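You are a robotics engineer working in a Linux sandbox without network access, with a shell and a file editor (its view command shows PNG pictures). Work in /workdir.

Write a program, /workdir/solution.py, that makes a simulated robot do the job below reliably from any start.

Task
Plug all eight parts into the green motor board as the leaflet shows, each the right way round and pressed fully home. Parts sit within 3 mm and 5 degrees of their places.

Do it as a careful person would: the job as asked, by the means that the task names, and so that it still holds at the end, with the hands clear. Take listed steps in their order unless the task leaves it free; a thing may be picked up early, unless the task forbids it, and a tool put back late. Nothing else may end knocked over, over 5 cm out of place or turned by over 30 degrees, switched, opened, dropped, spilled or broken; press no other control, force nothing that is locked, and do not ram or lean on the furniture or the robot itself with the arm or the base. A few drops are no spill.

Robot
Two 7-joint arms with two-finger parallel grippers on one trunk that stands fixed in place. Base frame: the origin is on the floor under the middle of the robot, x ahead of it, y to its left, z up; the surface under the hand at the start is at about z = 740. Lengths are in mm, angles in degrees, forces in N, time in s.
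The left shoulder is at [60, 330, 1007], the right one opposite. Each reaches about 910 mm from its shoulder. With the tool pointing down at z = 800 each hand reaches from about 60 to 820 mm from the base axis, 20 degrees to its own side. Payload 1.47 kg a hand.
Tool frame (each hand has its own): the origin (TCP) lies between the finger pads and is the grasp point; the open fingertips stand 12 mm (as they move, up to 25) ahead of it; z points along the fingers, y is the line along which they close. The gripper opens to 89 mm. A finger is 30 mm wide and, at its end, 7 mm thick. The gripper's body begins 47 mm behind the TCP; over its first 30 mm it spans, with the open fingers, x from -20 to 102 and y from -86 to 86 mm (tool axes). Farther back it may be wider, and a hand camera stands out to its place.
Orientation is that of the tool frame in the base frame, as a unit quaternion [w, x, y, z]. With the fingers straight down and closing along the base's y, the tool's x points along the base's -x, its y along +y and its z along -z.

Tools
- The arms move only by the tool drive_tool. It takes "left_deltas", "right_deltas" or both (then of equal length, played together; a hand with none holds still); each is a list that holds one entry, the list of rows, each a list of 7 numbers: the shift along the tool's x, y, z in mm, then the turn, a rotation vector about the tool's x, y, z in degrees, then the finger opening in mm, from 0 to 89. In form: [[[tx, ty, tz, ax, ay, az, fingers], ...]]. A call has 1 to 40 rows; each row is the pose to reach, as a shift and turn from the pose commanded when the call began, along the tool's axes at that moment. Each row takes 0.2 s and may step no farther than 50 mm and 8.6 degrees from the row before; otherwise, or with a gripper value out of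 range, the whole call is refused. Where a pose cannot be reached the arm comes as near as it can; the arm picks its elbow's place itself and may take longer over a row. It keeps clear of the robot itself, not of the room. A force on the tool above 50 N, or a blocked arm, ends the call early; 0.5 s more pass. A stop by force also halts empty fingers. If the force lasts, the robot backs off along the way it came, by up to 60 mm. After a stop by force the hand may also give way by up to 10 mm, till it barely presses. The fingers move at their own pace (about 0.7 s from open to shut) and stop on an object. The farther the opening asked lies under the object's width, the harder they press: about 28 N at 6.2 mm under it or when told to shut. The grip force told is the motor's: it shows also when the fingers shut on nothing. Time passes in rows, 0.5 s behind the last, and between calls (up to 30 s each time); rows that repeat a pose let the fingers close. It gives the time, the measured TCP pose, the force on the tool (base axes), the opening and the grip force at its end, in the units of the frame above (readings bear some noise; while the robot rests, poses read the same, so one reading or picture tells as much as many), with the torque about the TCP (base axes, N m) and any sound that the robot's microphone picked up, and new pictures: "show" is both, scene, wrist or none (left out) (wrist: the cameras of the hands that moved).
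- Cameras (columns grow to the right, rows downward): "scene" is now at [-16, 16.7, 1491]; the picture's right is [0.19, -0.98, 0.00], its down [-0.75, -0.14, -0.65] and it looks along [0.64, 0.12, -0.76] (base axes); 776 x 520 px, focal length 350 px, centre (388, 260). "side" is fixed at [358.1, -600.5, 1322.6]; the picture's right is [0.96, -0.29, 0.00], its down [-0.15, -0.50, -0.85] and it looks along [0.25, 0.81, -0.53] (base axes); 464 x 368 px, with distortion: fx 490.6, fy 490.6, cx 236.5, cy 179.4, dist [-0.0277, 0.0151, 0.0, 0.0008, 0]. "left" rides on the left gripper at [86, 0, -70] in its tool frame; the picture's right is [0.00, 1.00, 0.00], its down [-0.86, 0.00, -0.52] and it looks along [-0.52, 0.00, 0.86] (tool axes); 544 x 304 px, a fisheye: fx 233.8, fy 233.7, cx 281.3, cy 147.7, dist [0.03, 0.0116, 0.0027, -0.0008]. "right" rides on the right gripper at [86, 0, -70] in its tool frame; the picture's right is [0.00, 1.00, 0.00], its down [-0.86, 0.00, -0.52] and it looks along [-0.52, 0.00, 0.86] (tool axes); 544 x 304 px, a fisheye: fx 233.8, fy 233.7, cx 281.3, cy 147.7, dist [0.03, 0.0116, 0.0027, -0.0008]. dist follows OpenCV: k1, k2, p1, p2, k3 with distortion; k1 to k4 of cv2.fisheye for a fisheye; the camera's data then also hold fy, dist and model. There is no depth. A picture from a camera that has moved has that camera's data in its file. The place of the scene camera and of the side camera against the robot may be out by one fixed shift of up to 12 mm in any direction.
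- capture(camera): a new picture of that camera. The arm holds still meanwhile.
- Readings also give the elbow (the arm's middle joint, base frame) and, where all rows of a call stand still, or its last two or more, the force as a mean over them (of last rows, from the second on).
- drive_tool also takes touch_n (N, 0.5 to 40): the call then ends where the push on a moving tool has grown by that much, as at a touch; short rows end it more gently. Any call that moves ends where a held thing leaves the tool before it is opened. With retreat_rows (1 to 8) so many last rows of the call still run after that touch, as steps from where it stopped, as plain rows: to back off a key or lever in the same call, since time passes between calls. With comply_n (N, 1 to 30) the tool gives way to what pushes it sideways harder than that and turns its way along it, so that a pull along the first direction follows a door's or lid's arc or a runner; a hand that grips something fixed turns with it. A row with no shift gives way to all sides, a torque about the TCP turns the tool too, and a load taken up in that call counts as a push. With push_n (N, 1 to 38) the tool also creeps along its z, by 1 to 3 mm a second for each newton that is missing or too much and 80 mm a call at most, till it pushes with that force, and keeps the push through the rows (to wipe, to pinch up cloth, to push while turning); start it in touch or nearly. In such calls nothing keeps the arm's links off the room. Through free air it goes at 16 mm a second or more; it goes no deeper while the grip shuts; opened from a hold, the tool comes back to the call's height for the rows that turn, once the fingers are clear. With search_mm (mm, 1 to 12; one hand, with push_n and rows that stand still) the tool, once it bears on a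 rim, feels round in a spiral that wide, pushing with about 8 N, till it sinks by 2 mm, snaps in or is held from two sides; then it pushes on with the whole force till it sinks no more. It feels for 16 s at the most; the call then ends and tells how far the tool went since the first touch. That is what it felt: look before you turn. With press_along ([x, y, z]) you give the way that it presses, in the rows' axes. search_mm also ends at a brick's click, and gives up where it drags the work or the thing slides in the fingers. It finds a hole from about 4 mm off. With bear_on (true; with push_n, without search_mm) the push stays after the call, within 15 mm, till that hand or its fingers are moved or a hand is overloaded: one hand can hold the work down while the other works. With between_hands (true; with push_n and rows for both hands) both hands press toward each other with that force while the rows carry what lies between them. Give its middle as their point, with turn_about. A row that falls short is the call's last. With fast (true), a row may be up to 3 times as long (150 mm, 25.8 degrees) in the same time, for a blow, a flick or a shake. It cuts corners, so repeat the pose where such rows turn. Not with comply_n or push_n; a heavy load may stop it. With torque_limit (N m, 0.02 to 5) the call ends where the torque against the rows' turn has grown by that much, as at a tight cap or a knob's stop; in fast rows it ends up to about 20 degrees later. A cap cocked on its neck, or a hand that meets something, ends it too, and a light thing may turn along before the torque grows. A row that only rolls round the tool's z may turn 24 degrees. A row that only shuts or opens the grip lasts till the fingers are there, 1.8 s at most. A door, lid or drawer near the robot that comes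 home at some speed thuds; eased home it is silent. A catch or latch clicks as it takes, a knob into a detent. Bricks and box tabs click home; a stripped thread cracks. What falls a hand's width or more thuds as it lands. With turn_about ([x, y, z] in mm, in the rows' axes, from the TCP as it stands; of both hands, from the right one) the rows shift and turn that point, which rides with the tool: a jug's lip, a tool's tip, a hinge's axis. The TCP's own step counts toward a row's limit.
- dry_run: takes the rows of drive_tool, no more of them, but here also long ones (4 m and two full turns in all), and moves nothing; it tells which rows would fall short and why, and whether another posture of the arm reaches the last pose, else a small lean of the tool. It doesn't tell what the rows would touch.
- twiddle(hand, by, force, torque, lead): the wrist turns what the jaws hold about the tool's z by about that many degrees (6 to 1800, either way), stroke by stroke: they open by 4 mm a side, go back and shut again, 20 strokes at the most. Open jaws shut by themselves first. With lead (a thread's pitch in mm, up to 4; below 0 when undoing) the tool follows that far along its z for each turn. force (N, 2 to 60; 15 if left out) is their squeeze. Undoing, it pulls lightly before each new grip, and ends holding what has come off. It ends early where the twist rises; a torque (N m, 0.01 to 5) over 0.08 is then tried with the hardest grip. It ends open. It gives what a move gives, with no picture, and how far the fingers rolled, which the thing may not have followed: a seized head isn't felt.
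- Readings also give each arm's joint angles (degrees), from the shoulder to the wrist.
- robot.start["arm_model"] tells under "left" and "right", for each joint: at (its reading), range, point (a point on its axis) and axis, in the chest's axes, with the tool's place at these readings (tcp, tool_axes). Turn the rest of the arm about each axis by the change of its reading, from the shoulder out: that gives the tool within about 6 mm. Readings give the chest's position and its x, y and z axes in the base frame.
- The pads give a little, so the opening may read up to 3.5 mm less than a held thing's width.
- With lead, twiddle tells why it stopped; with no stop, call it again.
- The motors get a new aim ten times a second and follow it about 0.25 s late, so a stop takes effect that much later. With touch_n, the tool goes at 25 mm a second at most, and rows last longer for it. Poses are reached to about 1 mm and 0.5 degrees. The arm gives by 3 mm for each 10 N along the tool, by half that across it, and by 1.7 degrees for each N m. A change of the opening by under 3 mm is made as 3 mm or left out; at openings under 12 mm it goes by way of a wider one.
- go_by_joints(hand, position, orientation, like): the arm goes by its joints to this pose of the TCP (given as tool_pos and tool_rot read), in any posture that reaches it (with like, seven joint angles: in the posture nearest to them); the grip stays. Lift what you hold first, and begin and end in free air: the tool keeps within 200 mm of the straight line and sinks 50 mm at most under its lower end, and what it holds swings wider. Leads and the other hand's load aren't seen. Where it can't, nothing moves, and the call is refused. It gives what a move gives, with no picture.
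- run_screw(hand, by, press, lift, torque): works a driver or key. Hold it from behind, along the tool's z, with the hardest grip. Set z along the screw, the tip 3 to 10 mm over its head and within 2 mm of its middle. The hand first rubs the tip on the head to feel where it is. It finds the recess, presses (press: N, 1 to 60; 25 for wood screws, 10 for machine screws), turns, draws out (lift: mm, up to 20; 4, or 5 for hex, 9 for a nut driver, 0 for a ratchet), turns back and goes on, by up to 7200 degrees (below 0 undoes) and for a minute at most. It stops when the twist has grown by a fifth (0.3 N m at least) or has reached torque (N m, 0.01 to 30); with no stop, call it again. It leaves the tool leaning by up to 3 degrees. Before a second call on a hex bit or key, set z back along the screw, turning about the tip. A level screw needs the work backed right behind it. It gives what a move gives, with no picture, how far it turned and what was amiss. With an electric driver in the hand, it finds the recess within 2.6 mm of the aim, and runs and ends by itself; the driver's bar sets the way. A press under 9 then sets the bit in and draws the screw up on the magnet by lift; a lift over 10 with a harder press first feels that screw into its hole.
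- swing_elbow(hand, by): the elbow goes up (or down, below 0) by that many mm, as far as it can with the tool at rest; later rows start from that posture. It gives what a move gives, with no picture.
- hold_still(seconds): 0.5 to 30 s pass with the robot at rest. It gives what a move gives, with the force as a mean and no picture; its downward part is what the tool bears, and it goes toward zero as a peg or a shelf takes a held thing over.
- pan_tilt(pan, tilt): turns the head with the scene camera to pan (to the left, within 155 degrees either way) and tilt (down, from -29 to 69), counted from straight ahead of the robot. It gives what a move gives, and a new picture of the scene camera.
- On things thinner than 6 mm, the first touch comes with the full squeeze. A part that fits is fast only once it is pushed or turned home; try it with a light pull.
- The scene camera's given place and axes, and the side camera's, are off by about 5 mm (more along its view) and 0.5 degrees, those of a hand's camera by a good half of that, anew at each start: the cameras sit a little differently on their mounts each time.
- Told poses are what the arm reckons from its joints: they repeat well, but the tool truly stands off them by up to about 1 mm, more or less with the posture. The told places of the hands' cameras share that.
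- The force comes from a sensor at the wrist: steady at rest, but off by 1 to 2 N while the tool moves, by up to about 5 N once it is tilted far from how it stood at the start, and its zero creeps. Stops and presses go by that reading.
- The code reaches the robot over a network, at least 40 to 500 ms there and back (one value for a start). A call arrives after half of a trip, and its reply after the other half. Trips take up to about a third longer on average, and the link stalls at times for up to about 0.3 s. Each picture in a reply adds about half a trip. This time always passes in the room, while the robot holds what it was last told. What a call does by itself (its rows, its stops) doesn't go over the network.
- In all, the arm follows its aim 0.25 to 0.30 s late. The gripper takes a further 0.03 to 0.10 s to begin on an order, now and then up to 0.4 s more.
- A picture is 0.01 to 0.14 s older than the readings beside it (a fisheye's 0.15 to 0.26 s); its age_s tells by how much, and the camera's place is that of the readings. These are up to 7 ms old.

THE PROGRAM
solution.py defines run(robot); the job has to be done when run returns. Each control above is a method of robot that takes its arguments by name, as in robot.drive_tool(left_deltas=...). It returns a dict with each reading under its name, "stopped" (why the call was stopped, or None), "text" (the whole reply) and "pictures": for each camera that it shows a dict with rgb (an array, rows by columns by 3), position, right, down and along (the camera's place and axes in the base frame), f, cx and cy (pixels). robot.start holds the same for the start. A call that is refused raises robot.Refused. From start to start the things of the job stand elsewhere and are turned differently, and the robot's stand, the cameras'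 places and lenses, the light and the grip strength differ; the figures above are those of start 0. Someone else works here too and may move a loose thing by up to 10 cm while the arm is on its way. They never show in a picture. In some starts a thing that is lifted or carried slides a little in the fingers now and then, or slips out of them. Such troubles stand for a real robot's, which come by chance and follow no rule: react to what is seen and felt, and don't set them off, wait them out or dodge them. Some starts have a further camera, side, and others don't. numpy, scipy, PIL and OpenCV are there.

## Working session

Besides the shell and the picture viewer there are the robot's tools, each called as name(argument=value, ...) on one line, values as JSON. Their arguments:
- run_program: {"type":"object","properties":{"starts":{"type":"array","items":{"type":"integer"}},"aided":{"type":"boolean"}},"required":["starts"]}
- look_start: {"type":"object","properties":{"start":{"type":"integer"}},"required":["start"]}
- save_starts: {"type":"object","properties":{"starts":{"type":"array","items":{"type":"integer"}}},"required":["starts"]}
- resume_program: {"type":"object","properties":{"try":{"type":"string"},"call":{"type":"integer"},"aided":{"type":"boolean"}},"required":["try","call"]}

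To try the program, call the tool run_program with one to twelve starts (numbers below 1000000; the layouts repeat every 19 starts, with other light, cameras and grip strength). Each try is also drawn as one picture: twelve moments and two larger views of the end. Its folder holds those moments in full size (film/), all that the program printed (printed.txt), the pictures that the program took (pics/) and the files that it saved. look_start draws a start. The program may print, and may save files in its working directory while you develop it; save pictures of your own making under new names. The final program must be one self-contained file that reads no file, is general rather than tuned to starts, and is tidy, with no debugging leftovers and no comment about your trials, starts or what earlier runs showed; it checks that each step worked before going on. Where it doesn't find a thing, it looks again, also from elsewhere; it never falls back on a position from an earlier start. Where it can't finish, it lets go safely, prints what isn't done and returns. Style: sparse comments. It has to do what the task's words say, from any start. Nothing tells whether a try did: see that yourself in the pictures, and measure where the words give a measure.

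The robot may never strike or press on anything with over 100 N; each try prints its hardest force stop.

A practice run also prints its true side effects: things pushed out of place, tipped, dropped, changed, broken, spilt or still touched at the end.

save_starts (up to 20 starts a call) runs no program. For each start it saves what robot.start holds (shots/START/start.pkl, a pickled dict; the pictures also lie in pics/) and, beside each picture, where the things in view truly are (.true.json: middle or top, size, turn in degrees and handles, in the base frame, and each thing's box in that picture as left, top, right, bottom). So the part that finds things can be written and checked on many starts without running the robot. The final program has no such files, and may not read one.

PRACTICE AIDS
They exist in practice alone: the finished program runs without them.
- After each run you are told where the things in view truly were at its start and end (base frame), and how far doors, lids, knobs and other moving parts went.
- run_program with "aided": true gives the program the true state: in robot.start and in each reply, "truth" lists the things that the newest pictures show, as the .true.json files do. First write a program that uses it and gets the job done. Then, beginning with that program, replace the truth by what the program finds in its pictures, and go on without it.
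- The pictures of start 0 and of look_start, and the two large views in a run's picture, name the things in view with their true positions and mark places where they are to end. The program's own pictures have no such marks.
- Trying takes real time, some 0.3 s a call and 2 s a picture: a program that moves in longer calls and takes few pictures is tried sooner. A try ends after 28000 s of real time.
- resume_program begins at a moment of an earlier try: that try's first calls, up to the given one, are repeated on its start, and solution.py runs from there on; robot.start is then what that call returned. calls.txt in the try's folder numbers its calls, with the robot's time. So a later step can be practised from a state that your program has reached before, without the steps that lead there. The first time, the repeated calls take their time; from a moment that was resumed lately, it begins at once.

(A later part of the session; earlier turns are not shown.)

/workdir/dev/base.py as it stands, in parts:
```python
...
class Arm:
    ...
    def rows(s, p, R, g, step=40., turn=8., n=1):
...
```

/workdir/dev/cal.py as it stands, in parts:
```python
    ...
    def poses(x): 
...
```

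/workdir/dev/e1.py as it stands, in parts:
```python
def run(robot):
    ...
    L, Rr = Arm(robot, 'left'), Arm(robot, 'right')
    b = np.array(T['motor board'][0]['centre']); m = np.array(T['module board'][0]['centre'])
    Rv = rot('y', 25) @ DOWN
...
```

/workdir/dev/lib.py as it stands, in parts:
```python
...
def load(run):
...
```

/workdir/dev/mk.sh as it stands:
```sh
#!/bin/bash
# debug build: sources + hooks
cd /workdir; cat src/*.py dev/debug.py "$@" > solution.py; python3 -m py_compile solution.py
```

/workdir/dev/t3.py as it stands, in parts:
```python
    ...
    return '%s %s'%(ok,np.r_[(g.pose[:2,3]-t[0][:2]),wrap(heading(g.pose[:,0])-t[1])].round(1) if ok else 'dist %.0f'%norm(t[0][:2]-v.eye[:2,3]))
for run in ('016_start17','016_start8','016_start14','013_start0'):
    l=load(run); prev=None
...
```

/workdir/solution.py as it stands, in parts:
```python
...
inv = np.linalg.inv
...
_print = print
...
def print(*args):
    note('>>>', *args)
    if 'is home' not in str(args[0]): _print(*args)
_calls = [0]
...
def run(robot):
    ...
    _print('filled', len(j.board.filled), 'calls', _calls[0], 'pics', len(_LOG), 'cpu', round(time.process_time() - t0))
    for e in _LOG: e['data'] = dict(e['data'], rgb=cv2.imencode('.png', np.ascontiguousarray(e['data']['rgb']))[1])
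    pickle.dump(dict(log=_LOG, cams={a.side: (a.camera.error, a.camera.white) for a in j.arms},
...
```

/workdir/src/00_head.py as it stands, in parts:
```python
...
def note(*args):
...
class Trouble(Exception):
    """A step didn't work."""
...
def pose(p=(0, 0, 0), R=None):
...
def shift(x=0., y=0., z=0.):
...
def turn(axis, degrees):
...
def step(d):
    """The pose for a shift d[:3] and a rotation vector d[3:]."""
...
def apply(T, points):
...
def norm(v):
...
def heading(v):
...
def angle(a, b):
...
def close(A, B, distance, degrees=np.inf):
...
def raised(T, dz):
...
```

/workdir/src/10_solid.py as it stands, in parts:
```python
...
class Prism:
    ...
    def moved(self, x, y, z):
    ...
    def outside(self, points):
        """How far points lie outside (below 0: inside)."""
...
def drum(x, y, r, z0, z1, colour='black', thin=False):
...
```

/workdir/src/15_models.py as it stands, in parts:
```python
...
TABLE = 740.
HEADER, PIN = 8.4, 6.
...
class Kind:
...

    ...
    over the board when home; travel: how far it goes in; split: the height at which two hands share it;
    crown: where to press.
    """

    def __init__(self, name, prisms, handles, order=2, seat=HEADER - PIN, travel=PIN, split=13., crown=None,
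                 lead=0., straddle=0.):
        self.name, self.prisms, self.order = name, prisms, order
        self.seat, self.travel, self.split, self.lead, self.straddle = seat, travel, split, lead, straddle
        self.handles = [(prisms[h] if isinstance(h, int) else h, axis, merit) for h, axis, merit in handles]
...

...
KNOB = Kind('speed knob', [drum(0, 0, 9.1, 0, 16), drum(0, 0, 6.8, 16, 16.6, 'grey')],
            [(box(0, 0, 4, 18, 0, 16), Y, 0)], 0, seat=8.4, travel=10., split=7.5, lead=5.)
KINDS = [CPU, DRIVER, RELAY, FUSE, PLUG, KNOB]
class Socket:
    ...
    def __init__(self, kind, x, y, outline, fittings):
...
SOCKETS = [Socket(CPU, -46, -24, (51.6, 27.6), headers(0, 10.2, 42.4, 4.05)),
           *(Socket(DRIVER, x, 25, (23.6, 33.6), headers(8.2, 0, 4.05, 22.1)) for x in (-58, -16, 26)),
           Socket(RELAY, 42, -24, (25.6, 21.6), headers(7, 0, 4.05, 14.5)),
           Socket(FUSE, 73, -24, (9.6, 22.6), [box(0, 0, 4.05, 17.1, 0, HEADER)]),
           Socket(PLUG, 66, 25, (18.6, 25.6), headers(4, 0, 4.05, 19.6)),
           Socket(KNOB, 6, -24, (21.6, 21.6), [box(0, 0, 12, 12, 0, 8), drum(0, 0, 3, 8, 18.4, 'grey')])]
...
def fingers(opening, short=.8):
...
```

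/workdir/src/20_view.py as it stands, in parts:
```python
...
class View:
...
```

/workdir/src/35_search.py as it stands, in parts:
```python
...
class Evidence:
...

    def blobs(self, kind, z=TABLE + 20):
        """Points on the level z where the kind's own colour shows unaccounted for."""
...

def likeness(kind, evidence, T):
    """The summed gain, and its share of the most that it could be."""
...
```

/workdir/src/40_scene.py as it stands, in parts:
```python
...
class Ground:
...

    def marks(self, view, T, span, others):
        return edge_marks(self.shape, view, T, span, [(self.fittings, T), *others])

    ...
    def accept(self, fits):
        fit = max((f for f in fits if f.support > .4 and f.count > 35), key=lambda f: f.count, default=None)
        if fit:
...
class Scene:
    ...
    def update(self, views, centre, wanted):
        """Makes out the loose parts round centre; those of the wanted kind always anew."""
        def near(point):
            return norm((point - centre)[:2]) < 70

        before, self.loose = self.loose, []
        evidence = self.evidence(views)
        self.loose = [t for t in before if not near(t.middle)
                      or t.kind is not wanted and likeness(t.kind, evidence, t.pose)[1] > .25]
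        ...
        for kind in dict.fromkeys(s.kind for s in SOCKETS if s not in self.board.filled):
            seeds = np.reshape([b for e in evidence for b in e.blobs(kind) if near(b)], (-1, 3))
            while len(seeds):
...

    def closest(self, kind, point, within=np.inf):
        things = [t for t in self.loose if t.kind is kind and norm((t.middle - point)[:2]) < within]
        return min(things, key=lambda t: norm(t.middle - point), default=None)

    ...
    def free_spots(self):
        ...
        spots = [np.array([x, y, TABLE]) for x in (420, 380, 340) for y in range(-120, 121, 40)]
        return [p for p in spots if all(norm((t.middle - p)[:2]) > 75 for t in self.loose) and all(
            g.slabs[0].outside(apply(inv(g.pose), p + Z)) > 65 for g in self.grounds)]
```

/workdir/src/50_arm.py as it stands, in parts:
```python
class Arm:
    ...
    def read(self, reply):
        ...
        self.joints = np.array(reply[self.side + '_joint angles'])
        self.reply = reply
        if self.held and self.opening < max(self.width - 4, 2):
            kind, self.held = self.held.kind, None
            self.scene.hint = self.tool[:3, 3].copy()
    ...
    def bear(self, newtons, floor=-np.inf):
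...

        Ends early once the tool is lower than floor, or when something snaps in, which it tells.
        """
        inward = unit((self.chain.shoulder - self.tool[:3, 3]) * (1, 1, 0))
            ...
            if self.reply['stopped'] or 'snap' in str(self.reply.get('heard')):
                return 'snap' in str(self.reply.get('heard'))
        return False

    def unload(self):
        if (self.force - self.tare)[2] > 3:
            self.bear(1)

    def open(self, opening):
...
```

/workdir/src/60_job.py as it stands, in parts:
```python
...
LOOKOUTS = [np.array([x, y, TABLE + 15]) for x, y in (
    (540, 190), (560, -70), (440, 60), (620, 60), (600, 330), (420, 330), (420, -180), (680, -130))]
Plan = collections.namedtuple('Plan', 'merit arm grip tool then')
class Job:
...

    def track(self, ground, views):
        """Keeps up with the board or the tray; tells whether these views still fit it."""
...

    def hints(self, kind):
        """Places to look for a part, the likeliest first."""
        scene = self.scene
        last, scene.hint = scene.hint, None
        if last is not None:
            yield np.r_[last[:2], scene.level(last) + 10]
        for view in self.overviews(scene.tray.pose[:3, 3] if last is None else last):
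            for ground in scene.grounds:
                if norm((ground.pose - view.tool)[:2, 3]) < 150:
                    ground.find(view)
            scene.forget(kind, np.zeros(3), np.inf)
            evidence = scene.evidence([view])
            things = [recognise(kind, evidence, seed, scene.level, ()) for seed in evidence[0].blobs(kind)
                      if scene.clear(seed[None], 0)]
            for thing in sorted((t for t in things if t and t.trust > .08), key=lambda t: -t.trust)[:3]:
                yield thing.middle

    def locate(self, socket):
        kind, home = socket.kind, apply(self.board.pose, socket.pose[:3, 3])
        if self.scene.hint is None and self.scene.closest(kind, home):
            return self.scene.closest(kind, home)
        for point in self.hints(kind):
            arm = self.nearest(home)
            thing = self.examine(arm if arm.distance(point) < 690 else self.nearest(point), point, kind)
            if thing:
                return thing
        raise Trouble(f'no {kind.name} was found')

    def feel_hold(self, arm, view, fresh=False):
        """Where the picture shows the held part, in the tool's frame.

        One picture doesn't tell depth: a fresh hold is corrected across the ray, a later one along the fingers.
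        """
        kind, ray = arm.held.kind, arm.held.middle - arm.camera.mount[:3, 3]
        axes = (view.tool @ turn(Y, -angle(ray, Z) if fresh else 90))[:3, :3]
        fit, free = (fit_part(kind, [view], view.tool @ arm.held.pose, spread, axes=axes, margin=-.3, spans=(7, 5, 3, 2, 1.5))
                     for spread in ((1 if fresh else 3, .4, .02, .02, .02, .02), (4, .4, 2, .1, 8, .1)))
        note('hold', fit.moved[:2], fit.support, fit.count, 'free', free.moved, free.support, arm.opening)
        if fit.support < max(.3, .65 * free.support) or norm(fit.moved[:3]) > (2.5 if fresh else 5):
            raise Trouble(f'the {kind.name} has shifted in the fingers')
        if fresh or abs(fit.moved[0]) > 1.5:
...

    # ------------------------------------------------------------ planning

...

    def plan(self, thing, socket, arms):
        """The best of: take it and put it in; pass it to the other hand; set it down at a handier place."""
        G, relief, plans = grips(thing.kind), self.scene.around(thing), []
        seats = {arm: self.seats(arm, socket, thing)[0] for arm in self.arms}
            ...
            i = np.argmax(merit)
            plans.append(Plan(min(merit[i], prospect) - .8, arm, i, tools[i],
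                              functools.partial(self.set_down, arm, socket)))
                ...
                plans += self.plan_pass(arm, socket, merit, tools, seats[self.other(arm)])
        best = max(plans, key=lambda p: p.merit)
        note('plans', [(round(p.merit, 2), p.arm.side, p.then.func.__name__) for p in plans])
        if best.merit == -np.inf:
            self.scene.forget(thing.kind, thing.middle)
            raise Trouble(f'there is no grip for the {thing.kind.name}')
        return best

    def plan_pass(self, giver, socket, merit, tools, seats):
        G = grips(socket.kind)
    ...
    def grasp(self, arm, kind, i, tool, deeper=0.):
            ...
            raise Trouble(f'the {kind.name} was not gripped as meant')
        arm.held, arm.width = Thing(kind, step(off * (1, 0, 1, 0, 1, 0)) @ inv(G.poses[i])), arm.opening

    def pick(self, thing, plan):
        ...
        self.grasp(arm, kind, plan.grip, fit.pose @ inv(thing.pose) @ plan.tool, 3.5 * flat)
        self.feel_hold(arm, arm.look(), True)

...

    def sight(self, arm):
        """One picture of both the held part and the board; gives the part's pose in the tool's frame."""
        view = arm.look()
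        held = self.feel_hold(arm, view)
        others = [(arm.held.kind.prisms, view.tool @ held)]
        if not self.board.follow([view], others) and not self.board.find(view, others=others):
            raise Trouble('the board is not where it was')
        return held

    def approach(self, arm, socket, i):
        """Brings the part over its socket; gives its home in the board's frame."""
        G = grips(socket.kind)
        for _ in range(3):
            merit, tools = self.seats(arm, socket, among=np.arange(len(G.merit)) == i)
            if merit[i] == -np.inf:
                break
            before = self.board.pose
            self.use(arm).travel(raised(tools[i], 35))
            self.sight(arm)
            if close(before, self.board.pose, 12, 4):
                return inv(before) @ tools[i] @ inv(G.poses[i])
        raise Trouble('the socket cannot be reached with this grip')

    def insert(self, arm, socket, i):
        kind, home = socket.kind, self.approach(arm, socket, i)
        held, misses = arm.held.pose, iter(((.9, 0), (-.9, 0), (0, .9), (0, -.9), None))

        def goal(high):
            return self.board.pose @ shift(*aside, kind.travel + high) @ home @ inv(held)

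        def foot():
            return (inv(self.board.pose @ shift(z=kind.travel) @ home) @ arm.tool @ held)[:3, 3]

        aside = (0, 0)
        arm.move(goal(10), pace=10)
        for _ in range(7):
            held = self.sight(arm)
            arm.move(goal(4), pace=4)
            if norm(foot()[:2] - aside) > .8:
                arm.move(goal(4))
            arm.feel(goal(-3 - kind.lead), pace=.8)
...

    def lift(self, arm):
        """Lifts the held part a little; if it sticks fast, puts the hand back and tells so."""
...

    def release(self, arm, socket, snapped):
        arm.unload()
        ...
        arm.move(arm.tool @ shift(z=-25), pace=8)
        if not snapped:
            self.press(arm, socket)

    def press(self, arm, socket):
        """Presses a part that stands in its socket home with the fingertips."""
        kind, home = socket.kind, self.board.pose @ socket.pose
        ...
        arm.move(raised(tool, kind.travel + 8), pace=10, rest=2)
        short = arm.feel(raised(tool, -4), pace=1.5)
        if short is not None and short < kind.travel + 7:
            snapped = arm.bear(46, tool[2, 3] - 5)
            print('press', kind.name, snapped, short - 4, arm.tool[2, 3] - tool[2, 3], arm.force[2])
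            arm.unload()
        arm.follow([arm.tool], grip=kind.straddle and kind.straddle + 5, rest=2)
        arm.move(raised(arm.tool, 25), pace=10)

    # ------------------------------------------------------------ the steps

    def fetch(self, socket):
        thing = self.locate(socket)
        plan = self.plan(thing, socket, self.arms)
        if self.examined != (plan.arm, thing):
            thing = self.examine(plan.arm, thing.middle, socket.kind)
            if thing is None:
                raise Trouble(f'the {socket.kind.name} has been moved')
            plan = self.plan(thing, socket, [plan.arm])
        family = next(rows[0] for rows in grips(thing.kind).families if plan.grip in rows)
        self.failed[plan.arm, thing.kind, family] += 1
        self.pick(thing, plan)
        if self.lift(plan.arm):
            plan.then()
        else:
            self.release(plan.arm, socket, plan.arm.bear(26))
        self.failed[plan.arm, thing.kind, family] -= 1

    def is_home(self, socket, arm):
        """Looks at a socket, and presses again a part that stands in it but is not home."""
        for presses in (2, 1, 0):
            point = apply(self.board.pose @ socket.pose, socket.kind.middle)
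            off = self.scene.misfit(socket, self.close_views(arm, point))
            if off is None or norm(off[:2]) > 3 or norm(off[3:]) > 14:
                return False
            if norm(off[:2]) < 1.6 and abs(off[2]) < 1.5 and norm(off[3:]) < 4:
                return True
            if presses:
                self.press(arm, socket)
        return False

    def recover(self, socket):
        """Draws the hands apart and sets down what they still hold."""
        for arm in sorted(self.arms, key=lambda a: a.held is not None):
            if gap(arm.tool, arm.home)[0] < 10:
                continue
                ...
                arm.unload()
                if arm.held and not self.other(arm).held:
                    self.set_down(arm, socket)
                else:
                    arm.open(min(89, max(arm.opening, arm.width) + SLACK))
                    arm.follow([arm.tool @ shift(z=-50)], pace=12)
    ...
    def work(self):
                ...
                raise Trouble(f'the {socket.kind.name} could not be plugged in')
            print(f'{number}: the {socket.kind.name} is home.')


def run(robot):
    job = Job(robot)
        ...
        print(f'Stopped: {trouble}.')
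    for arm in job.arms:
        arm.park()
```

```bash
cd /workdir && python3 - <<'E'
def sub(p,*pairs):
    s=open(p).read()
    for a,b in pairs:
        if isinstance(a,tuple):
            i=s.index(a[0]); j=s.index(a[1],i); s=s[:i]+b+s[j:]
        else:
            assert a in s,(p,a); s=s.replace(a,b)
    open(p,'w').write(s)
open('dev/sub.py','w').write('''def sub(p,*pairs):
    p='/workdir/src/'+p; s=open(p).read()
    for a,b in pairs:
        if isinstance(a,tuple):
            i=s.index(a[0]); j=s.index(a[1],i) if a[1] else len(s); s=s[:i]+b+s[j:]
        else:
            assert a in s,(p,a); s=s.replace(a,b)
    open(p,'w').write(s)
''')
sub('src/35_search.py',(("    def blobs(self, kind","def likeness("),'''    def blobs(self, kind, region=REGION, z=TABLE + 20):
        """Points on the level z where the kind's own colour shows unaccounted for, in patches of about its size."""
        view = self.view
        points = view.on_level(z)
        mask = view.masks[kind.colours[0]] & ~self.known & view.clear
        mask = np.float32(cv2.morphologyEx(np.uint8(mask), cv2.MORPH_OPEN, np.ones((2, 2))))
        size = kind.radius * .45 * view.data['f'] / (view.eye[2, 3] - z) / 1.2
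        weight = cv2.GaussianBlur(mask, (0, 0), size) - cv2.GaussianBlur(mask, (0, 0), 4 * size)
        weight[region.outside(points) > 0] = 0
        found = []
        while len(found) < 12 and weight.max() > .07:
            at = np.unravel_index(weight.argmax(), weight.shape)
            found.append(points[at])
            weight[norm(points - points[at]) < kind.radius * 1.5 + 4] = 0
        return found


'''))
sub('src/40_scene.py',
 (('        def near(point):','        before, self.loose'),'        region = drum(*centre[:2], 70, 0, 1000)\n'),
 ("if not near(t.middle)","if region.outside(t.middle) > 0"),
 ("for b in e.blobs(kind) if near(b)]","for b in e.blobs(kind, region)]"))
sub('src/15_models.py',
 ("""    crown: where to press.
    \"\"\"""","""    lead: how far it goes in freely; thrust: what a grip passes on without slipping; crown: where to press,
    with the fingers open by straddle.
    \"\"\""""),
 ("""    def __init__(self, name, prisms, handles, order=2, seat=HEADER - PIN, travel=PIN, split=13., crown=None,
                 lead=0., straddle=0.):
        self.name, self.prisms, self.order = name, prisms, order
""","""    def __init__(self, name, prisms, handles, order=2, seat=HEADER - PIN, travel=PIN, split=13., lead=0.,
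                 thrust=26., crown=None, straddle=0.):
        self.name, self.prisms, self.order, self.thrust = name, prisms, order, thrust
"""),
 ("split=7.5, lead=5.)","split=7.5, lead=10., thrust=17.)"))
sub('src/50_arm.py',
 ("        self.reply = reply\n","        self.reply = reply\n        self.scene.snapped |= 'snap' in str(reply.get('heard'))\n"),
 ("""        Ends early once the tool is lower than floor, or when something snaps in, which it tells.
""","""        Ends early once the tool is lower than floor, or when something snaps in.
"""),
 ("""                return 'snap' in str(self.reply.get('heard'))
        return False
""","""                break
"""),
 ("""            self.bear(1)
""","""            self.bear(1)
"""))
sub('src/60_job.py',
 ("(420, -180), (680, -130))]","(420, -180), (680, -130), (240, 0))]"),
 (("    def track(self, ground, views):","    def hints(self, kind):"),'''    def track(self, ground, arm, views, others):
        """Keeps up with the board or the tray; tells whether these views still fit it."""
        if ground.follow(views, others) is not False:
            return True
        print(f'Looking for the {ground.NAME} again.')
        above = filter(None, (arm.watch(ground.pose[:3, 3], azimuth, 20, 300) for azimuth in (80, -80, 0)))
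        if not ground.find(*views, others=others) and not any(map(ground.find, above)):
            if arm.held or not any(map(ground.find, self.overviews(ground.pose[:3, 3]))):
                raise Trouble(f'the {ground.NAME} was not found')
        return False

    def close_views(self, arm, point):
        for _ in range(3):
            views = self.use(arm).views(point)
            if not views or all(self.track(g, arm, views, [t.solid for t in self.scene.loose])
                                for g in self.scene.grounds if norm(g.pose[:3, 3] - point) < 170):
                break
        return views

    def examine(self, arm, point, kind):
        views = self.close_views(arm, point)
        if len(views) < 2:
            return None
        self.scene.update(views, point, kind)
        thing = self.scene.closest(kind, point, 70)
        if thing and norm((thing.middle - point)[:2]) < 25:
            self.examined = arm, thing
        note('examine', arm.side, kind.name, thing and (thing.middle, angle(thing.pose[:3, 2], Z), thing.trust))
        return thing

'''),
 (("    def hints(self, kind):","    # ------------------------------------------------------------ planning"),'''    def hints(self, kind):
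        """Places to look for a part, the likeliest first."""
        scene, tried = self.scene, []
        last, scene.hint = scene.hint, None
        if last is not None:
            yield np.r_[last[:2], scene.level(last) + 10]
        for view in self.overviews(scene.tray.pose[:3, 3] if last is None else last):
            for ground in scene.grounds:
                if norm((ground.pose - view.tool)[:2, 3]) < 150:
                    ground.find(view)
            scene.forget(kind, np.zeros(3), np.inf)
            evidence = scene.evidence([view])
            things = [recognise(kind, evidence, seed, scene.level, ()) for seed in evidence[0].blobs(kind)
                      if scene.clear(seed[None], 10)]
            for thing in sorted((t for t in things if t and t.trust > .08), key=lambda t: -t.trust)[:3]:
                if all(norm(thing.middle - point) > 25 for point in tried):
                    tried.append(thing.middle)
                    yield thing.middle

    def locate(self, socket):
        """The known loose parts for a socket; if there are none, it looks for them."""
        kind, inserter = socket.kind, self.nearest(apply(self.board.pose, socket.pose[:3, 3]))
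        if self.scene.hint is None and self.scene.parts(kind):
            return self.scene.parts(kind)
        for point in self.hints(kind):
            arm = min(self.arms, key=lambda a: max(abs(a.distance(point) - 510), 180) - (a is inserter))
            thing = self.examine(arm, point, kind)
            if thing:
                return [thing] if self.board.covers(thing.middle) else self.scene.parts(kind)
        raise Trouble(f'no {kind.name} was found')

    def see_hold(self, arm, view, fresh=False):
        """Where the picture shows the held part, in the tool's frame; None if it is not as it was gripped.

        One picture doesn't tell depth: a fresh hold is corrected across the ray, a later one along the fingers.
        """
        def fitted(degrees, spread):
            return fit_part(held.kind, [view], view.tool @ held.pose, spread, margin=-.3, spans=(7, 5, 3, 2, 1.5),
                            axes=(view.tool @ turn(Y, degrees))[:3, :3])

        held = arm.held
        slant = -angle(held.middle - arm.camera.mount[:3, 3], Z)
        fit = fitted(slant, (1, .4, .02, .02, .02, .02)) if fresh else fitted(90, (3, .4, .02, .02, .02, .02))
        free = fitted(slant, (4, .4, .02, 3, 8, .1))
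        note('hold', fit.moved[:2], fit.support, fit.count, 'free', free.moved, free.support, arm.opening)
        if fit.support < max(.3, .62 * free.support) or norm(fit.moved[:3]) > (2.5 if fresh else 6.5):
            return None
        if fresh or abs(fit.moved[0]) > 1.5:
            held.pose = inv(view.tool) @ fit.pose
        return inv(view.tool) @ fit.pose

    def check_hold(self, arm, view, fresh=False):
        held = self.see_hold(arm, view, fresh)
        if held is None:
            raise Trouble(f'the {arm.held.kind.name} has shifted in the fingers')
        return held

'''),
 ("self.feel_hold(","self.check_hold("),
 ("        arm.held, arm.width = Thing(kind, step(off","        self.scene.snapped = False\n        arm.held, arm.width = Thing(kind, step(off"),
 (("    def sight(self, arm):","    def lift(self, arm):"),'''    def sight(self, arm):
        """Looks at the held part and the board; gives the part's pose in the tool's frame, None if the board moved."""
        view = arm.look()
        held = self.check_hold(arm, view)
        others = [(arm.held.kind.prisms, view.tool @ held)]
        return held if self.track(self.board, arm, [view], others) else None

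    def approach(self, arm, socket, i):
        """Brings the part over its socket; gives its home in the board's frame."""
        G = grips(socket.kind)
        for _ in range(3):
            merit, tools = self.seats(arm, socket, among=np.arange(len(G.merit)) == i)
            if merit[i] == -np.inf:
                break
            before = self.board.pose
            self.use(arm).travel(raised(tools[i], 35))
            if self.sight(arm) is not None and close(before, self.board.pose, 12, 4):
                return inv(before) @ tools[i] @ inv(G.poses[i])
        raise Trouble('the socket cannot be reached with this grip')

    def insert(self, arm, socket, i):
        kind, home = socket.kind, self.approach(arm, socket, i)
        held, asides = arm.held.pose, [(0, 0), (.9, 0), (-.9, 0), (0, .9), (0, -.9)]

        def goal(high):
            return self.board.pose @ shift(*asides[0], kind.travel + high) @ home @ inv(held)

        def foot():
            return (inv(self.board.pose @ shift(z=kind.travel) @ home) @ arm.tool @ held)[:3, 3]

        arm.move(goal(10), pace=10)
        for _ in range(7):
            held = self.sight(arm)
            if held is None:
                break
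            arm.move(goal(4), pace=4)
            if norm(foot()[:2] - asides[0]) > .8:
                arm.move(goal(4))
            arm.feel(goal(-3 - kind.lead), pace=.8)
            touch = foot()[2]
            note('touch', foot())
            if -1.2 - kind.lead < touch < 2.8:
                if not self.scene.snapped:
                    arm.bear(42 if grips(kind).backed[i] else kind.thrust, goal(-kind.travel - 2)[2, 3])
                print('seat', kind.name, self.scene.snapped, round(arm.force[2]))
                arm.unload()
                if self.scene.snapped:
                    return self.release(arm, socket)
                held = self.see_hold(arm, arm.look())
                note('foot', held is not None and foot())
                if held is not None and foot()[2] < np.clip(touch, -1, .8) - 1.5 or not self.lift(arm):
                    return self.release(arm, socket)
                asides.pop(0)
                if held is None or not asides:
                    break
            else:
                ray = apply(held, kind.middle) - arm.camera.mount[:3, 3]
                arm.held.pose = pose(ray / ray[2] * (touch - .9 + kind.lead * (touch < 0))) @ held
            arm.move(raised(arm.tool, max(1, 7 - foot()[2])), pace=4)
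        raise Trouble(f'the {kind.name} does not go into its socket')

'''),
 ("    def release(self, arm, socket, snapped):","    def release(self, arm, socket):"),
 ("        if not snapped:\n            self.press","        if not self.scene.snapped:\n            self.press"),
 ('''"""Presses a part that stands in its socket home with the fingertips."""''','''"""Presses a part that stands in its socket with the fingertips; tells whether it was felt to be home."""'''),
 (("        short = arm.feel(raised(tool, -4), pace=1.5)","    # ------------------------------------------------------------ the steps"),'''        short = arm.feel(raised(tool, -4), pace=1.5)
        if short is not None and short < kind.travel + 7 and not self.scene.snapped:
            arm.bear(46, tool[2, 3] - 5)
        high = arm.tool[2, 3] - tool[2, 3]
        print('press', kind.name, self.scene.snapped, short and round(short - 4, 1), round(high, 1), round(arm.force[2]))
        arm.unload()
        arm.follow([arm.tool], grip=kind.straddle and kind.straddle + 5, rest=2)
        arm.move(raised(arm.tool, 25), pace=10)
        return abs(high) < 1

'''),
 (("    def fetch(self, socket):","    def recover(self, socket):"),'''    def fetch(self, socket):
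        thing, plan = self.choose(self.locate(socket), socket, self.arms)
        if self.examined != (plan.arm, thing):
            point = thing.middle
            thing = self.examine(plan.arm, point, socket.kind)
            if thing is None:
                self.scene.forget(socket.kind, point)
                raise Trouble(f'the {socket.kind.name} is no longer where it was')
            thing, plan = self.choose([thing], socket, [plan.arm])
        family = next(rows[0] for rows in grips(thing.kind).families if plan.grip in rows)
        self.failed[plan.arm, thing.kind, family] += 1
        self.pick(thing, plan)
        if self.lift(plan.arm):
            plan.then()
        else:
            self.release(plan.arm, socket)
        self.failed[plan.arm, thing.kind, family] -= 1

    def is_home(self, socket, arm):
        """Looks at a socket, and presses again a part that stands in it but has not snapped home."""
        felt = False
        for presses in (2, 1, 0):
            views = self.close_views(arm, apply(self.board.pose @ socket.pose, socket.kind.middle))
            off = self.scene.misfit(socket, views) if views else None
            if off is None or norm(off[:2]) > 2.5 or norm(off[3:]) > 14:
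                return False
            if self.scene.snapped and abs(off[2]) < 2.5 or felt and abs(off[2]) < 1.3 and norm(off[3:]) < 4:
                return True
            if presses:
                self.scene.snapped = False
                felt = self.press(arm, socket)
        return False

'''),
 ("""                if arm.held and not self.other(arm).held:
                    self.set_down(arm, socket)
""","""                if arm.held and not self.other(arm).held:
                    arm.tare = arm.force
                    (self.set_down if self.lift(arm) else self.release)(arm, socket)
"""),
 (("    def plan(self, thing, socket, arms):","        G, relief, plans"),'''    def choose(self, things, socket, arms):
        thing, plan = max(((t, p) for t in things for p in self.plans(t, socket, arms)),
                          key=lambda c: c[1].merit + .15 * (self.examined == (c[1].arm, c[0])))
        if plan.merit == -np.inf:
            self.scene.forget(thing.kind, thing.middle)
            raise Trouble(f'there is no grip for the {thing.kind.name}')
        return thing, plan

    def plans(self, thing, socket, arms):
        """Take it and put it in; pass it to the other hand; or set it down at a handier place."""
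'''),
 (("        best = max(plans, key=lambda p: p.merit)","    def plan_pass("),'''        note('plans', [(round(p.merit, 2), p.arm.side, p.then.func.__name__) for p in plans])
        return plans

'''),
 ("min(merit[i], prospect) - .8,","min(merit[i], prospect) - .9,"),
 (("def run(robot):","    for arm in job.arms:\n        arm.park()"),'''    def finish(self):
        for arm in self.arms:
            try:
                arm.park()
            except (Trouble, self.robot.Refused) as trouble:
                print(f'While drawing back: {trouble}.')
        left = [s.kind.name for s in SOCKETS if s not in self.board.filled]
        print('Not plugged in: ' + ', '.join(left) + '.' if left else 'All eight parts are home.')


def run(robot):
    job = Job(robot)
    try:
        job.work()
    except (Trouble, robot.Refused) as trouble:
        print(f'Stopped: {trouble}.')
    job.finish()
'''),
 ("    for arm in job.arms:\n        arm.park()\n",""),
 ("is home.')\n\n\n    def finish","is home.')\n\n    def finish"),
)
sub('src/40_scene.py',
 ("""    def closest(self, kind, point, within=np.inf):
        things = [t for t in self.loose if t.kind is kind and norm((t.middle - point)[:2]) < within]
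""","""    def parts(self, kind):
        return [t for t in self.loose if t.kind is kind]

    def closest(self, kind, point, within):
        things = [t for t in self.parts(kind) if norm((t.middle - point)[:2]) < within]
"""),
 ("""    def marks(self, view, T, span, others):
        return edge_marks(self.shape""","""    def covers(self, point, margin=0.):
        return self.slabs[0].outside(np.r_[apply(inv(self.pose), point)[:2], self.slabs[0].z1]) <= margin

    def marks(self, view, T, span, others):
        return edge_marks(self.shape"""),
 ("""        return [p for p in spots if all(norm((t.middle - p)[:2]) > 75 for t in self.loose) and all(
            g.slabs[0].outside(apply(inv(g.pose), p + Z)) > 65 for g in self.grounds)]""",
  """        return [p for p in spots if all(norm((t.middle - p)[:2]) > 75 for t in self.loose)
                and not any(g.covers(p, 65) for g in self.grounds)]"""))
E
sed -i 's/sc.closest(kind,np.array(t\[.centre.\]))/sc.closest(kind,np.array(t["centre"]),99)/' dev/show.py
tail -32 src/60_job.py; cat > dev/t5.py <<'E'
from lib import *
for run in ('016_start8','016_start17'):
    l=load(run); sc=Scene(); vs=[l[5],l[6]]
    ok=[g.find(*vs) for g in sc.grounds]; print(ok,[v.far for v in vs],[l[n].tool[:3,3].round() for n in (5,6,7)], l[7].e['board'] is None)
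    for v in vs:
        for T in find_slabs(v,sc.board.slabs):
            print(T[:3,3],heading(T[:,0]),[(round(f.support,2),f.count,f.moved.round()) for f in (sc.board.fit([v],T@turn(Z,a),(),(7,7,5,3,2,1.5)) for a in (0,180))])
    print([t for t in vs[0].truth if t['name']=='motor board'])
E
python3 dev/t5.py
```

```text
                self.fetch(socket)
            except (Trouble, self.robot.Refused) as trouble:
                print(f'Trying again: {trouble}.')
                self.recover(socket)
        return False

    def work(self):
        for arm in self.arms:
            self.calibrate(arm)
        self.survey()
        for number, socket in enumerate(SOCKETS, 1):
            if not self.plug(socket):
                raise Trouble(f'the {socket.kind.name} could not be plugged in')
            print(f'{number}: the {socket.kind.name} is home.')

    def finish(self):
        for arm in self.arms:
            try:
                arm.park()
            except (Trouble, self.robot.Refused) as trouble:
                print(f'While drawing back: {trouble}.')
        left = [s.kind.name for s in SOCKETS if s not in self.board.filled]
        print('Not plugged in: ' + ', '.join(left) + '.' if left else 'All eight parts are home.')


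def run(robot):
    job = Job(robot)
    try:
        job.work()
    except (Trouble, robot.Refused) as trouble:
        print(f'Stopped: {trouble}.')
    job.finish()
[False, True] [np.True_, np.True_] [array([539., 191., 954.]), array([560., -70., 954.]), array([442.,  61., 953.])] True
[596.  238.  757.6] 146.0 [(0.09, 38, array([-3.,  0.,  0., -0.,  0.,  0.])), (0.36, 155, array([ 2.,  0., -0.,  0., -0.,  1.]))]
[797.  127.  757.6] 96.00000000000001 [(0.06, 18, array([-6., -8., -0., -0., -0.,  2.])), (0.05, 15, array([ 1., 10.,  0.,  0., -0., -1.]))]
[806.   25.  757.6] 94.0 [(0.04, 11, array([ 1., -5.,  0., -0.,  0., -1.])), (0.05, 15, array([ 0.,  9.,  0.,  0.,  0., -2.]))]
[773.  142.  757.6] 116.00000000000001 [(0.02, 8, array([ 6., -8.,  0.,  0.,  0.,  3.])), (0.09, 29, array([-3.,  6., -0.,  0., -0., -0.]))]
[836.  220.  757.6] 84.0 [(0.1, 32, array([ 7., -2., -0.,  0.,  0., -3.])), (0.09, 27, array([-7., -2.,  0., -0., -0., -4.]))]
[860.   91.  757.6] 130.0 [(0.07, 26, array([ 3.,  3., -0.,  0.,  0., -2.])), (0.08, 31, array([-5., -6., -0.,  0., -0., -5.]))]
[{'name': 'motor board', 'centre': [598.0, 236.0, 759.0], 'size': [190.0, 130.0, 37.0], 'yaw': -33.0, 'tilt': 0, 'foot_top_z': [740.0, 777.0]}]
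[True, True] [np.True_, np.True_] [array([540., 190., 956.]), array([560., -71., 954.]), array([440.,  60., 952.])] True
[542.  214.  757.6] 164.0 [(0.15, 66, array([-3., -0.,  0., -0.,  0., -1.])), (0.56, 237, array([ 1.,  0.,  0., -0., -0.,  1.]))]
[446.  244.  757.6] 162.0 [(0.11, 42, array([-3.,  5., -0., -0., -0.,  3.])), (0.13, 51, array([-0., -7., -0.,  0.,  0.,  4.]))]
[818.   67.  757.6] 94.0 [(0.1, 31, array([ -4., -13.,  -0.,  -0.,  -0.,  -4.])), (0.05, 15, array([ 0.,  9., -0.,  0.,  0., -2.]))]
[815.   94.  757.6] 94.0 [(0.06, 18, array([-5., -8., -0.,  0.,  0.,  1.])), (0.06, 20, array([ 1.,  9.,  0.,  0.,  0., -1.]))]
[863.  184.  757.6] 80.0 [(0.07, 23, array([-6.,  2., -0.,  0., -0., -0.])), (0.13, 40, array([ 9., -5.,  0., -0., -0., -0.]))]
[830.   -5.  757.6] 102.0 [(0.05, 19, array([-4., -6., -0., -0.,  0.,  3.])), (0.05, 18, array([-1., -4., -0., -0., -0., -9.]))]
[{'name': 'motor board', 'centre': [543.0, 213.0, 759.0], 'size': [190.0, 130.0, 37.0], 'yaw': -15.0, 'tilt': 0, 'foot_top_z': [740.0, 777.0]}]
```

```bash
cd /workdir && sed -i 's/f.support > .4 and f.count > 35/f.support > .3 and f.count > 35/' src/40_scene.py && python3 - <<'E'
p='/workdir/dev/debug.py'; s=open(p).read()
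s=s.replace("cv2.imencode('.png', np.ascontiguousarray(e['data']['rgb']))[1]","cv2.imencode('.webp', np.ascontiguousarray(e['data']['rgb']), [cv2.IMWRITE_WEBP_QUALITY, 101])[1]")
s=s.replace("    if 'is home' not in str(args[0]): _print(*args)","    if 'is home' not in str(args[0]) and not (args[0] in ('seat', 'press') and args[2]): _print(*args)")
open(p,'w').write(s)
import cv2,numpy as np
im=cv2.imread('/workdir/shots/0/pics/000_left.png'); e=cv2.imencode('.webp',im,[cv2.IMWRITE_WEBP_QUALITY,101])[1]; print(len(e),len(cv2.imencode('.png',im)[1]),(cv2.imdecode(e,1)==im).all())
E
export OMP_NUM_THREADS=1 OPENBLAS_NUM_THREADS=1; (python3 dev/reg.py 020_start1 020_start3 > v/r1.txt 2>&1 &  python3 dev/reg.py 020_start2 016_start8 016_start17  > v/r2.txt 2>&1; wait); cat v/r1.txt v/r2.txt; dev/mk.sh
```

```text
117908 188179 True
bad 0 of 34 {'processor module': [0.58, 0.69, 0.92], 'fuse': [1.0, 1.01, 1.05], 'terminal plug': [0.74, 0.77, 0.88], 'motor driver': [0.58, 0.59, 0.64], 'relay': [1.11, 1.13, 1.19], 'speed knob': [0.66, 0.69, 0.76]}
bad 0 of 63 {'processor module': [0.84, 0.85, 0.91], 'motor driver': [0.57, 0.57, 0.67], 'terminal plug': [0.35, 0.35, 0.76], 'fuse': [0.72, 0.77, 0.88], 'relay': [1.1, 1.11, 1.16], 'speed knob': [0.61, 0.63, 0.68]}
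```

run_program(starts=[5,6,7,9,10,11], aided=true)

```text
start 5: the program ran to its end; ended at 1395 s after 606 calls; force stops 0; side effects: none; picture: runs/021_start5/film.png
truly, at the start (base frame, mm): motor board middle [677.0, 104.0, 759.0], turned -145.0 degrees; processor module middle [609.0, -78.0, 762.0], turned -73.0 degrees; motor driver middle [703.0, -75.0, 763.0], turned -90.0 degrees; motor driver middle [703.0, -130.0, 763.0], turned -90.0 degrees; motor driver middle [703.0, -185.0, 763.0], turned -90.0 degrees; relay middle [650.0, -75.0, 767.0], turned -90.0 degrees; fuse middle [632.0, -150.0, 754.0], turned -119.0 degrees; terminal plug middle [650.0, -185.0, 762.0], turned -90.0 degrees; speed knob middle [605.0, -182.0, 760.0], turned 88.0 degrees; module board middle [645.0, -130.0, 749.0], turned -90.0 degrees
truly, at the end (base frame, mm): motor board middle [677.0, 104.0, 759.0], turned -145.0 degrees; processor module middle [701.0, 150.0, 772.0], turned -146.0 degrees; motor driver middle [704.0, 92.0, 771.0], turned -145.0 degrees; motor driver middle [669.0, 69.0, 771.0], turned -145.0 degrees; motor driver middle [738.0, 116.0, 771.0], turned -146.0 degrees; relay middle [628.0, 100.0, 775.0], turned -146.0 degrees; fuse middle [603.0, 82.0, 770.0], turned 35.0 degrees; terminal plug middle [637.0, 46.0, 771.0], turned -145.0 degrees; speed knob middle [658.0, 120.0, 775.0], turned 106.0 degrees
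seat processor module False 26
Trying again: the motor driver slipped out.
Trying again: the motor driver slipped out.
Trying again: the motor driver slipped out.
seat motor driver False 26
seat relay False 26
seat speed knob False 17
All eight parts are home.
filled 8 calls 606 pics 148 cpu 199

start 6: the program ran to its end; ended at 1006 s after 463 calls; force stops 1, the hardest at 53 N; side effects: none; picture: runs/021_start6/film.png
truly, at the start (base frame, mm): motor board middle [561.0, 269.0, 759.0], turned 75.0 degrees; processor module middle [535.0, 5.0, 762.0], turned -87.0 degrees; motor driver middle [641.0, 23.0, 763.0], turned -87.0 degrees; motor driver middle [643.0, -32.0, 763.0], turned -87.0 degrees; motor driver middle [646.0, -87.0, 763.0], turned -87.0 degrees; relay middle [603.0, -33.0, 767.0], turned -100.0 degrees; fuse middle [569.0, 9.0, 754.0], turned 3.0 degrees; terminal plug middle [593.0, -89.0, 762.0], turned -87.0 degrees; speed knob middle [560.0, -61.0, 760.0], turned -175.0 degrees; module board middle [585.0, -35.0, 749.0], turned -87.0 degrees
truly, at the end (base frame, mm): motor board middle [560.0, 269.0, 759.0], turned 76.0 degrees; processor module middle [572.0, 218.0, 770.0], turned 76.0 degrees; motor driver middle [532.0, 260.0, 771.0], turned 76.0 degrees; motor driver middle [522.0, 219.0, 771.0], turned 76.0 degrees; motor driver middle [543.0, 301.0, 771.0], turned 76.0 degrees; relay middle [594.0, 304.0, 775.0], turned -104.0 degrees; fuse middle [602.0, 334.0, 770.0], turned 76.0 degrees; terminal plug middle [552.0, 339.0, 771.0], turned -105.0 degrees; speed knob middle [585.0, 269.0, 775.0], turned -89.0 degrees
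Trying again: the processor module slipped out.
press processor module False 4.4 3.3 46
Trying again: the fuse slipped out.
Trying again: the fuse has been moved.
Trying again: the fuse has been moved.
Trying again: the fuse has been moved.
Trying again: the fuse slipped out.
All eight parts are home.
filled 8 calls 463 pics 127 cpu 144

start 7: the program ran to its end; ended at 923 s after 471 calls; force stops 0; side effects: none; picture: runs/021_start7/film.png
truly, at the start (base frame, mm): motor board middle [537.0, 288.0, 759.0], turned -141.0 degrees; processor module middle [547.0, 63.0, 762.0], turned -90.0 degrees; motor driver middle [653.0, 75.0, 763.0], turned -90.0 degrees; motor driver middle [653.0, 20.0, 763.0], turned -90.0 degrees; motor driver middle [653.0, -35.0, 763.0], turned -90.0 degrees; relay middle [601.0, 63.0, 761.0], turned -134.0 degrees; fuse middle [638.0, 39.0, 754.0], turned -92.0 degrees; terminal plug middle [600.0, -35.0, 762.0], turned -90.0 degrees; speed knob middle [555.0, -38.0, 760.0], turned 51.0 degrees; module board middle [595.0, 20.0, 749.0], turned -90.0 degrees
truly, at the end (base frame, mm): motor board middle [535.0, 290.0, 759.0], turned -140.0 degrees; processor module middle [556.0, 338.0, 770.0], turned -140.0 degrees; motor driver middle [563.0, 281.0, 771.0], turned -140.0 degrees; motor driver middle [596.0, 308.0, 771.0], turned -141.0 degrees; motor driver middle [531.0, 254.0, 771.0], turned -140.0 degrees; relay middle [487.0, 282.0, 775.0], turned -140.0 degrees; fuse middle [464.0, 262.0, 770.0], turned -140.0 degrees; terminal plug middle [500.0, 228.0, 771.0], turned -141.0 degrees; speed knob middle [515.0, 305.0, 775.0], turned 103.0 degrees
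seat processor module False 25
seat relay False 27
seat relay False 26
seat relay False 28
All eight parts are home.
filled 8 calls 471 pics 105 cpu 108

start 9: the program ran to its end; ended at 875 s after 424 calls; force stops 0; side effects: none; picture: runs/021_start9/film.png
truly, at the start (base frame, mm): motor board middle [536.0, 130.0, 759.0], turned 22.0 degrees; processor module middle [547.0, -37.0, 762.0], turned -90.0 degrees; motor driver middle [653.0, -25.0, 763.0], turned -90.0 degrees; motor driver middle [653.0, -80.0, 763.0], turned -90.0 degrees; motor driver middle [552.0, -88.0, 763.0], turned -86.0 degrees; relay middle [600.0, -25.0, 767.0], turned -90.0 degrees; fuse middle [600.0, -80.0, 762.0], turned -90.0 degrees; terminal plug middle [600.0, -135.0, 762.0], turned -90.0 degrees; speed knob middle [547.0, -122.0, 760.0], turned -90.0 degrees; module board middle [595.0, -80.0, 749.0], turned -90.0 degrees
truly, at the end (base frame, mm): motor board middle [536.0, 130.0, 759.0], turned 22.0 degrees; processor module middle [502.0, 90.0, 771.0], turned 22.0 degrees; motor driver middle [550.0, 163.0, 771.0], turned 22.0 degrees; motor driver middle [511.0, 147.0, 771.0], turned 22.0 degrees; motor driver middle [473.0, 131.0, 771.0], turned 22.0 degrees; relay middle [584.0, 124.0, 775.0], turned 22.0 degrees; fuse middle [612.0, 136.0, 770.0], turned 23.0 degrees; terminal plug middle [587.0, 179.0, 771.0], turned -158.0 degrees; speed knob middle [551.0, 110.0, 775.0], turned -64.0 degrees
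Trying again: the left hand was held up.
Trying again: the left hand was held up.
seat relay False 25
seat speed knob False 17
All eight parts are home.
filled 8 calls 424 pics 95 cpu 128

start 10: the program ran to its end; ended at 1117 s after 513 calls; force stops 0; side effects: none; picture: runs/021_start10/film.png
truly, at the start (base frame, mm): motor board middle [722.0, 234.0, 759.0], turned 15.0 degrees; processor module middle [647.0, 13.0, 762.0], turned -90.0 degrees; motor driver middle [645.0, -80.0, 763.0], turned -63.0 degrees; motor driver middle [753.0, -30.0, 763.0], turned -90.0 degrees; motor driver middle [753.0, -85.0, 763.0], turned -90.0 degrees; relay middle [700.0, 25.0, 767.0], turned -90.0 degrees; fuse middle [718.0, -49.0, 754.0], turned -68.0 degrees; terminal plug middle [700.0, -85.0, 762.0], turned -90.0 degrees; speed knob middle [657.0, -35.0, 760.0], turned 173.0 degrees; module board middle [695.0, -30.0, 749.0], turned -90.0 degrees
truly, at the end (base frame, mm): motor board middle [722.0, 234.0, 759.0], turned 15.0 degrees; processor module middle [683.0, 198.0, 771.0], turned 15.0 degrees; motor driver middle [700.0, 254.0, 771.0], turned 15.0 degrees; motor driver middle [740.0, 264.0, 771.0], turned 15.0 degrees; motor driver middle [659.0, 243.0, 771.0], turned 15.0 degrees; relay middle [768.0, 221.0, 775.0], turned -165.0 degrees; fuse middle [798.0, 229.0, 770.0], turned -165.0 degrees; terminal plug middle [779.0, 275.0, 771.0], turned 14.0 degrees; speed knob middle [734.0, 212.0, 775.0], turned -153.0 degrees
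seat relay False 27
Trying again: the terminal plug slipped out.
seat speed knob False 17
All eight parts are home.
filled 8 calls 513 pics 130 cpu 157

start 11: the program ran to its end; ended at 1129 s after 443 calls; force stops 0; side effects: none; picture: runs/021_start11/film.png
truly, at the start (base frame, mm): motor board middle [654.0, 178.0, 759.0], turned -114.0 degrees; processor module middle [647.0, -87.0, 762.0], turned -90.0 degrees; motor driver middle [753.0, -75.0, 763.0], turned -90.0 degrees; motor driver middle [753.0, -130.0, 763.0], turned -90.0 degrees; motor driver middle [753.0, -185.0, 763.0], turned -90.0 degrees; relay middle [711.0, -84.0, 761.0], turned 104.0 degrees; fuse middle [700.0, -130.0, 762.0], turned -90.0 degrees; terminal plug middle [700.0, -185.0, 762.0], turned -90.0 degrees; speed knob middle [663.0, -136.0, 760.0], turned 83.0 degrees; module board middle [695.0, -130.0, 749.0], turned -90.0 degrees
truly, at the end (base frame, mm): motor board middle [654.0, 178.0, 759.0], turned -114.0 degrees; processor module middle [651.0, 231.0, 771.0], turned -114.0 degrees; motor driver middle [700.0, 221.0, 771.0], turned -114.0 degrees; motor driver middle [683.0, 183.0, 771.0], turned -114.0 degrees; motor driver middle [666.0, 145.0, 771.0], turned -114.0 degrees; relay middle [615.0, 150.0, 775.0], turned 66.0 degrees; fuse middle [602.0, 122.0, 770.0], turned -113.0 degrees; terminal plug middle [650.0, 108.0, 771.0], turned -114.0 degrees; speed knob middle [629.0, 183.0, 775.0], turned -173.0 degrees
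Trying again: a pose is out of the left hand's reach.
Trying again: a pose is out of the left hand's reach.
Trying again: a pose is out of the left hand's reach.
All eight parts are home.
filled 8 calls 443 pics 112 cpu 137
```

```bash
cd /workdir; cat > dev/ctx.py <<'E'
import sys,re
run,pat=sys.argv[1:3]; b,a=map(int,(sys.argv[3:]+['6','1'])[:2]) if len(sys.argv)>3 else (6,1)
L=[x.rstrip()[:140] for x in open(f'/workdir/runs/{run}/notes.txt') if '  bear ' not in x and 'SOUND heard: snap' not in x]
keep=sorted({j for i,x in enumerate(L) if re.search(pat,x) for j in range(max(0,i-b),min(len(L),i+a+1))})
for k,j in enumerate(keep): print(('--\n' if k and keep[k-1]!=j-1 else '')+L[j])
E
python3 dev/ctx.py 021_start5 'slipped' 6 1; echo ======; python3 dev/ctx.py 021_start6 'Trying|press' 5 1
```

```text
 77  22 pick [ 0.4 -0.1  0.7  0.2  0.   0.4] 0.90 0.40
 80  22 grasp 12.90 13.30 None [ 0.1 -0.2  0.2 -0.4 -0.  -0.4]
 81  23     true-in-hand [-0.3  0.1 -0.3] tilt 0 1
 81  23 hold [-0.3 -0.1] 0.61 80 free [-0.3  0.1 -0.  -1.9  0.   0.1] 0.65 13.30
 82  23 lift [ 0.5  0.2 -0.5]
 84  23 STOP stopped in row 10 (right hand): the held thing left the tool; the commanded pose is now the measured one
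 84  23 >>> Trying again: the motor driver slipped out.
 87  23 jump right [ 370. -470.  940.] [-129.   58.  120.  141.  -48.   81.   17.]
--
118  34 grasp 29.90 29.90 None [-0.  -0.4  0.5  0.  -0.1 -0.1]
119  35     true-in-hand [ 0.6  0.6 -0.7] tilt 180 180
119  35 hold [-0.  -0.2] 0.56 66 free [-1.  -0.3  0.  -0.  -5.7  0.1] 0.71 29.90
120  35 lift [-0.1  0.  -0.1]
125  35 STOP stopped in row 7 (right hand): the held thing left the tool; the commanded pose is now the measured one
125  35 SOUND heard: thud
125  35 >>> Trying again: the motor driver slipped out.
136  38 examine left motor driver None
--
152  43 grasp 19.90 20.10 None [ 0.  -0.   0.7  0.   0.  -0.3]
153  44     true-in-hand [-0.2 -0.3 -0. ] tilt 180 179
153  44 hold [-0.1  0.3] 0.48 56 free [-0.5  0.4  0.  -5.8  3.1  0. ] 0.60 20.10
154  44 lift [ 0.5 -0.1 -0.2]
158  44 STOP stopped in row 25 (left hand): the held thing left the tool; the commanded pose is now the measured one
158  44 SOUND heard: thud
158  44 >>> Trying again: the motor driver slipped out.
169  47 examine left motor driver None
======
 34  12     true-in-hand [-0.2 -0.1 -0.2] tilt 0 1
 34  12 hold [ 0.  -0.1] 0.60 154 free [ 0.  -0.  -0.  -0.9 -1.4  0.1] 0.63 24.00
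 35  12 lift [ 1.1 -0.5 -0.4]
 38  13     true-in-hand [ 0.3 -0.4  2.5] tilt 4 0
 38  13 hold [-2.2  0.1] 0.56 143 free [ 2.3  0.1  0.  -0.2  5.   0.1] 0.74 24.00
 40  13 >>> Trying again: the processor module slipped out.
 48  16 misfit processor module [-0.9  0.2  3.8 -1.1  8.9 -0.1] 1.09
 58  16 >>> press processor module False 4.40 3.30 46
 62  16 STOP stopped in row 3 (left hand): the held thing left the tool; the commanded pose is now the measured one
 70  19 misfit processor module [-0.   0.   3.6 -0.8  7.7  0. ] 1.14
 81  19 STOP stopped in row 2 (left hand): the force on the tool passed its limit at 53 N (the readings are from after the stop); the comman
 81  19 >>> press processor module True 4.40 -0.30 2
 90  22 misfit processor module [-0.1  0.1 -0.1 -0.8 -0.2  0.1] 1.22
--
269  67 grasp 18.40 19.20 None [-0.5  1.  -1.8  0.  -0.3  0.1]
270  68     true-in-hand [-0.4  0.5  0.4] tilt 86 88
270  68 hold [0.  0.1] 0.70 86 free [ 0.2 -0.3 -0.   2.6  2.3 -0. ] 0.61 19.20
271  68 lift [-0.1  0.  -0.2]
272  68 STOP stopped in row 4 (right hand): the held thing left the tool; the commanded pose is now the measured one
272  68 >>> Trying again: the fuse slipped out.
281  71 examine left fuse ([579.5  30.  761.4] 89.34 0.40)
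281  71 plans ((-inf left insert) (-0.20 left set_down) (-inf right insert) (-0.20 right set_down))
283  72 pick [-0.3 -0.2  0.1 -0.   0.   1.5] 0.91 0.13
283  72 >>> Trying again: the fuse has been moved.
291  75 examine left fuse ([579.3  30.  761.7] 89.18 0.40)
291  75 plans ((-inf left insert) (-0.20 left set_down) (-inf right insert) (-0.20 right set_down))
293  76 pick [ 0.2 -0.2  0.2 -0.1  0.1 -1.1] 0.78 0.14
293  76 >>> Trying again: the fuse has been moved.
301  79 examine left fuse ([579.3  29.7 761.6] 89.37 0.40)
301  79 plans ((-inf left insert) (-0.20 left set_down) (-inf right insert) (-0.20 right set_down))
303  80 pick [-0.3  0.1  0.2 -0.1  0.1  0.4] 0.81 0.09
303  80 >>> Trying again: the fuse has been moved.
311  83 examine left fuse ([579.4  29.9 761.5] 89.33 0.44)
--
316  84 grasp 4.80 6.00 None [ 0.2  0.4  0.2  0.3 -0.2 -0.3]
317  85     true-in-hand [ 0.7  0.6 -0.3] tilt 90 89
317  85 hold [0.8 0.1] 0.57 76 free [ 1.3  0.1 -0.   0.2  3.2  0. ] 0.58 6.00
318  85 lift [-0.2  0.3 -0.3]
320  85 STOP stopped in row 5 (left hand): the held thing left the tool; the commanded pose is now the measured one
320  85 >>> Trying again: the fuse slipped out.
328  88 examine left fuse None
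```

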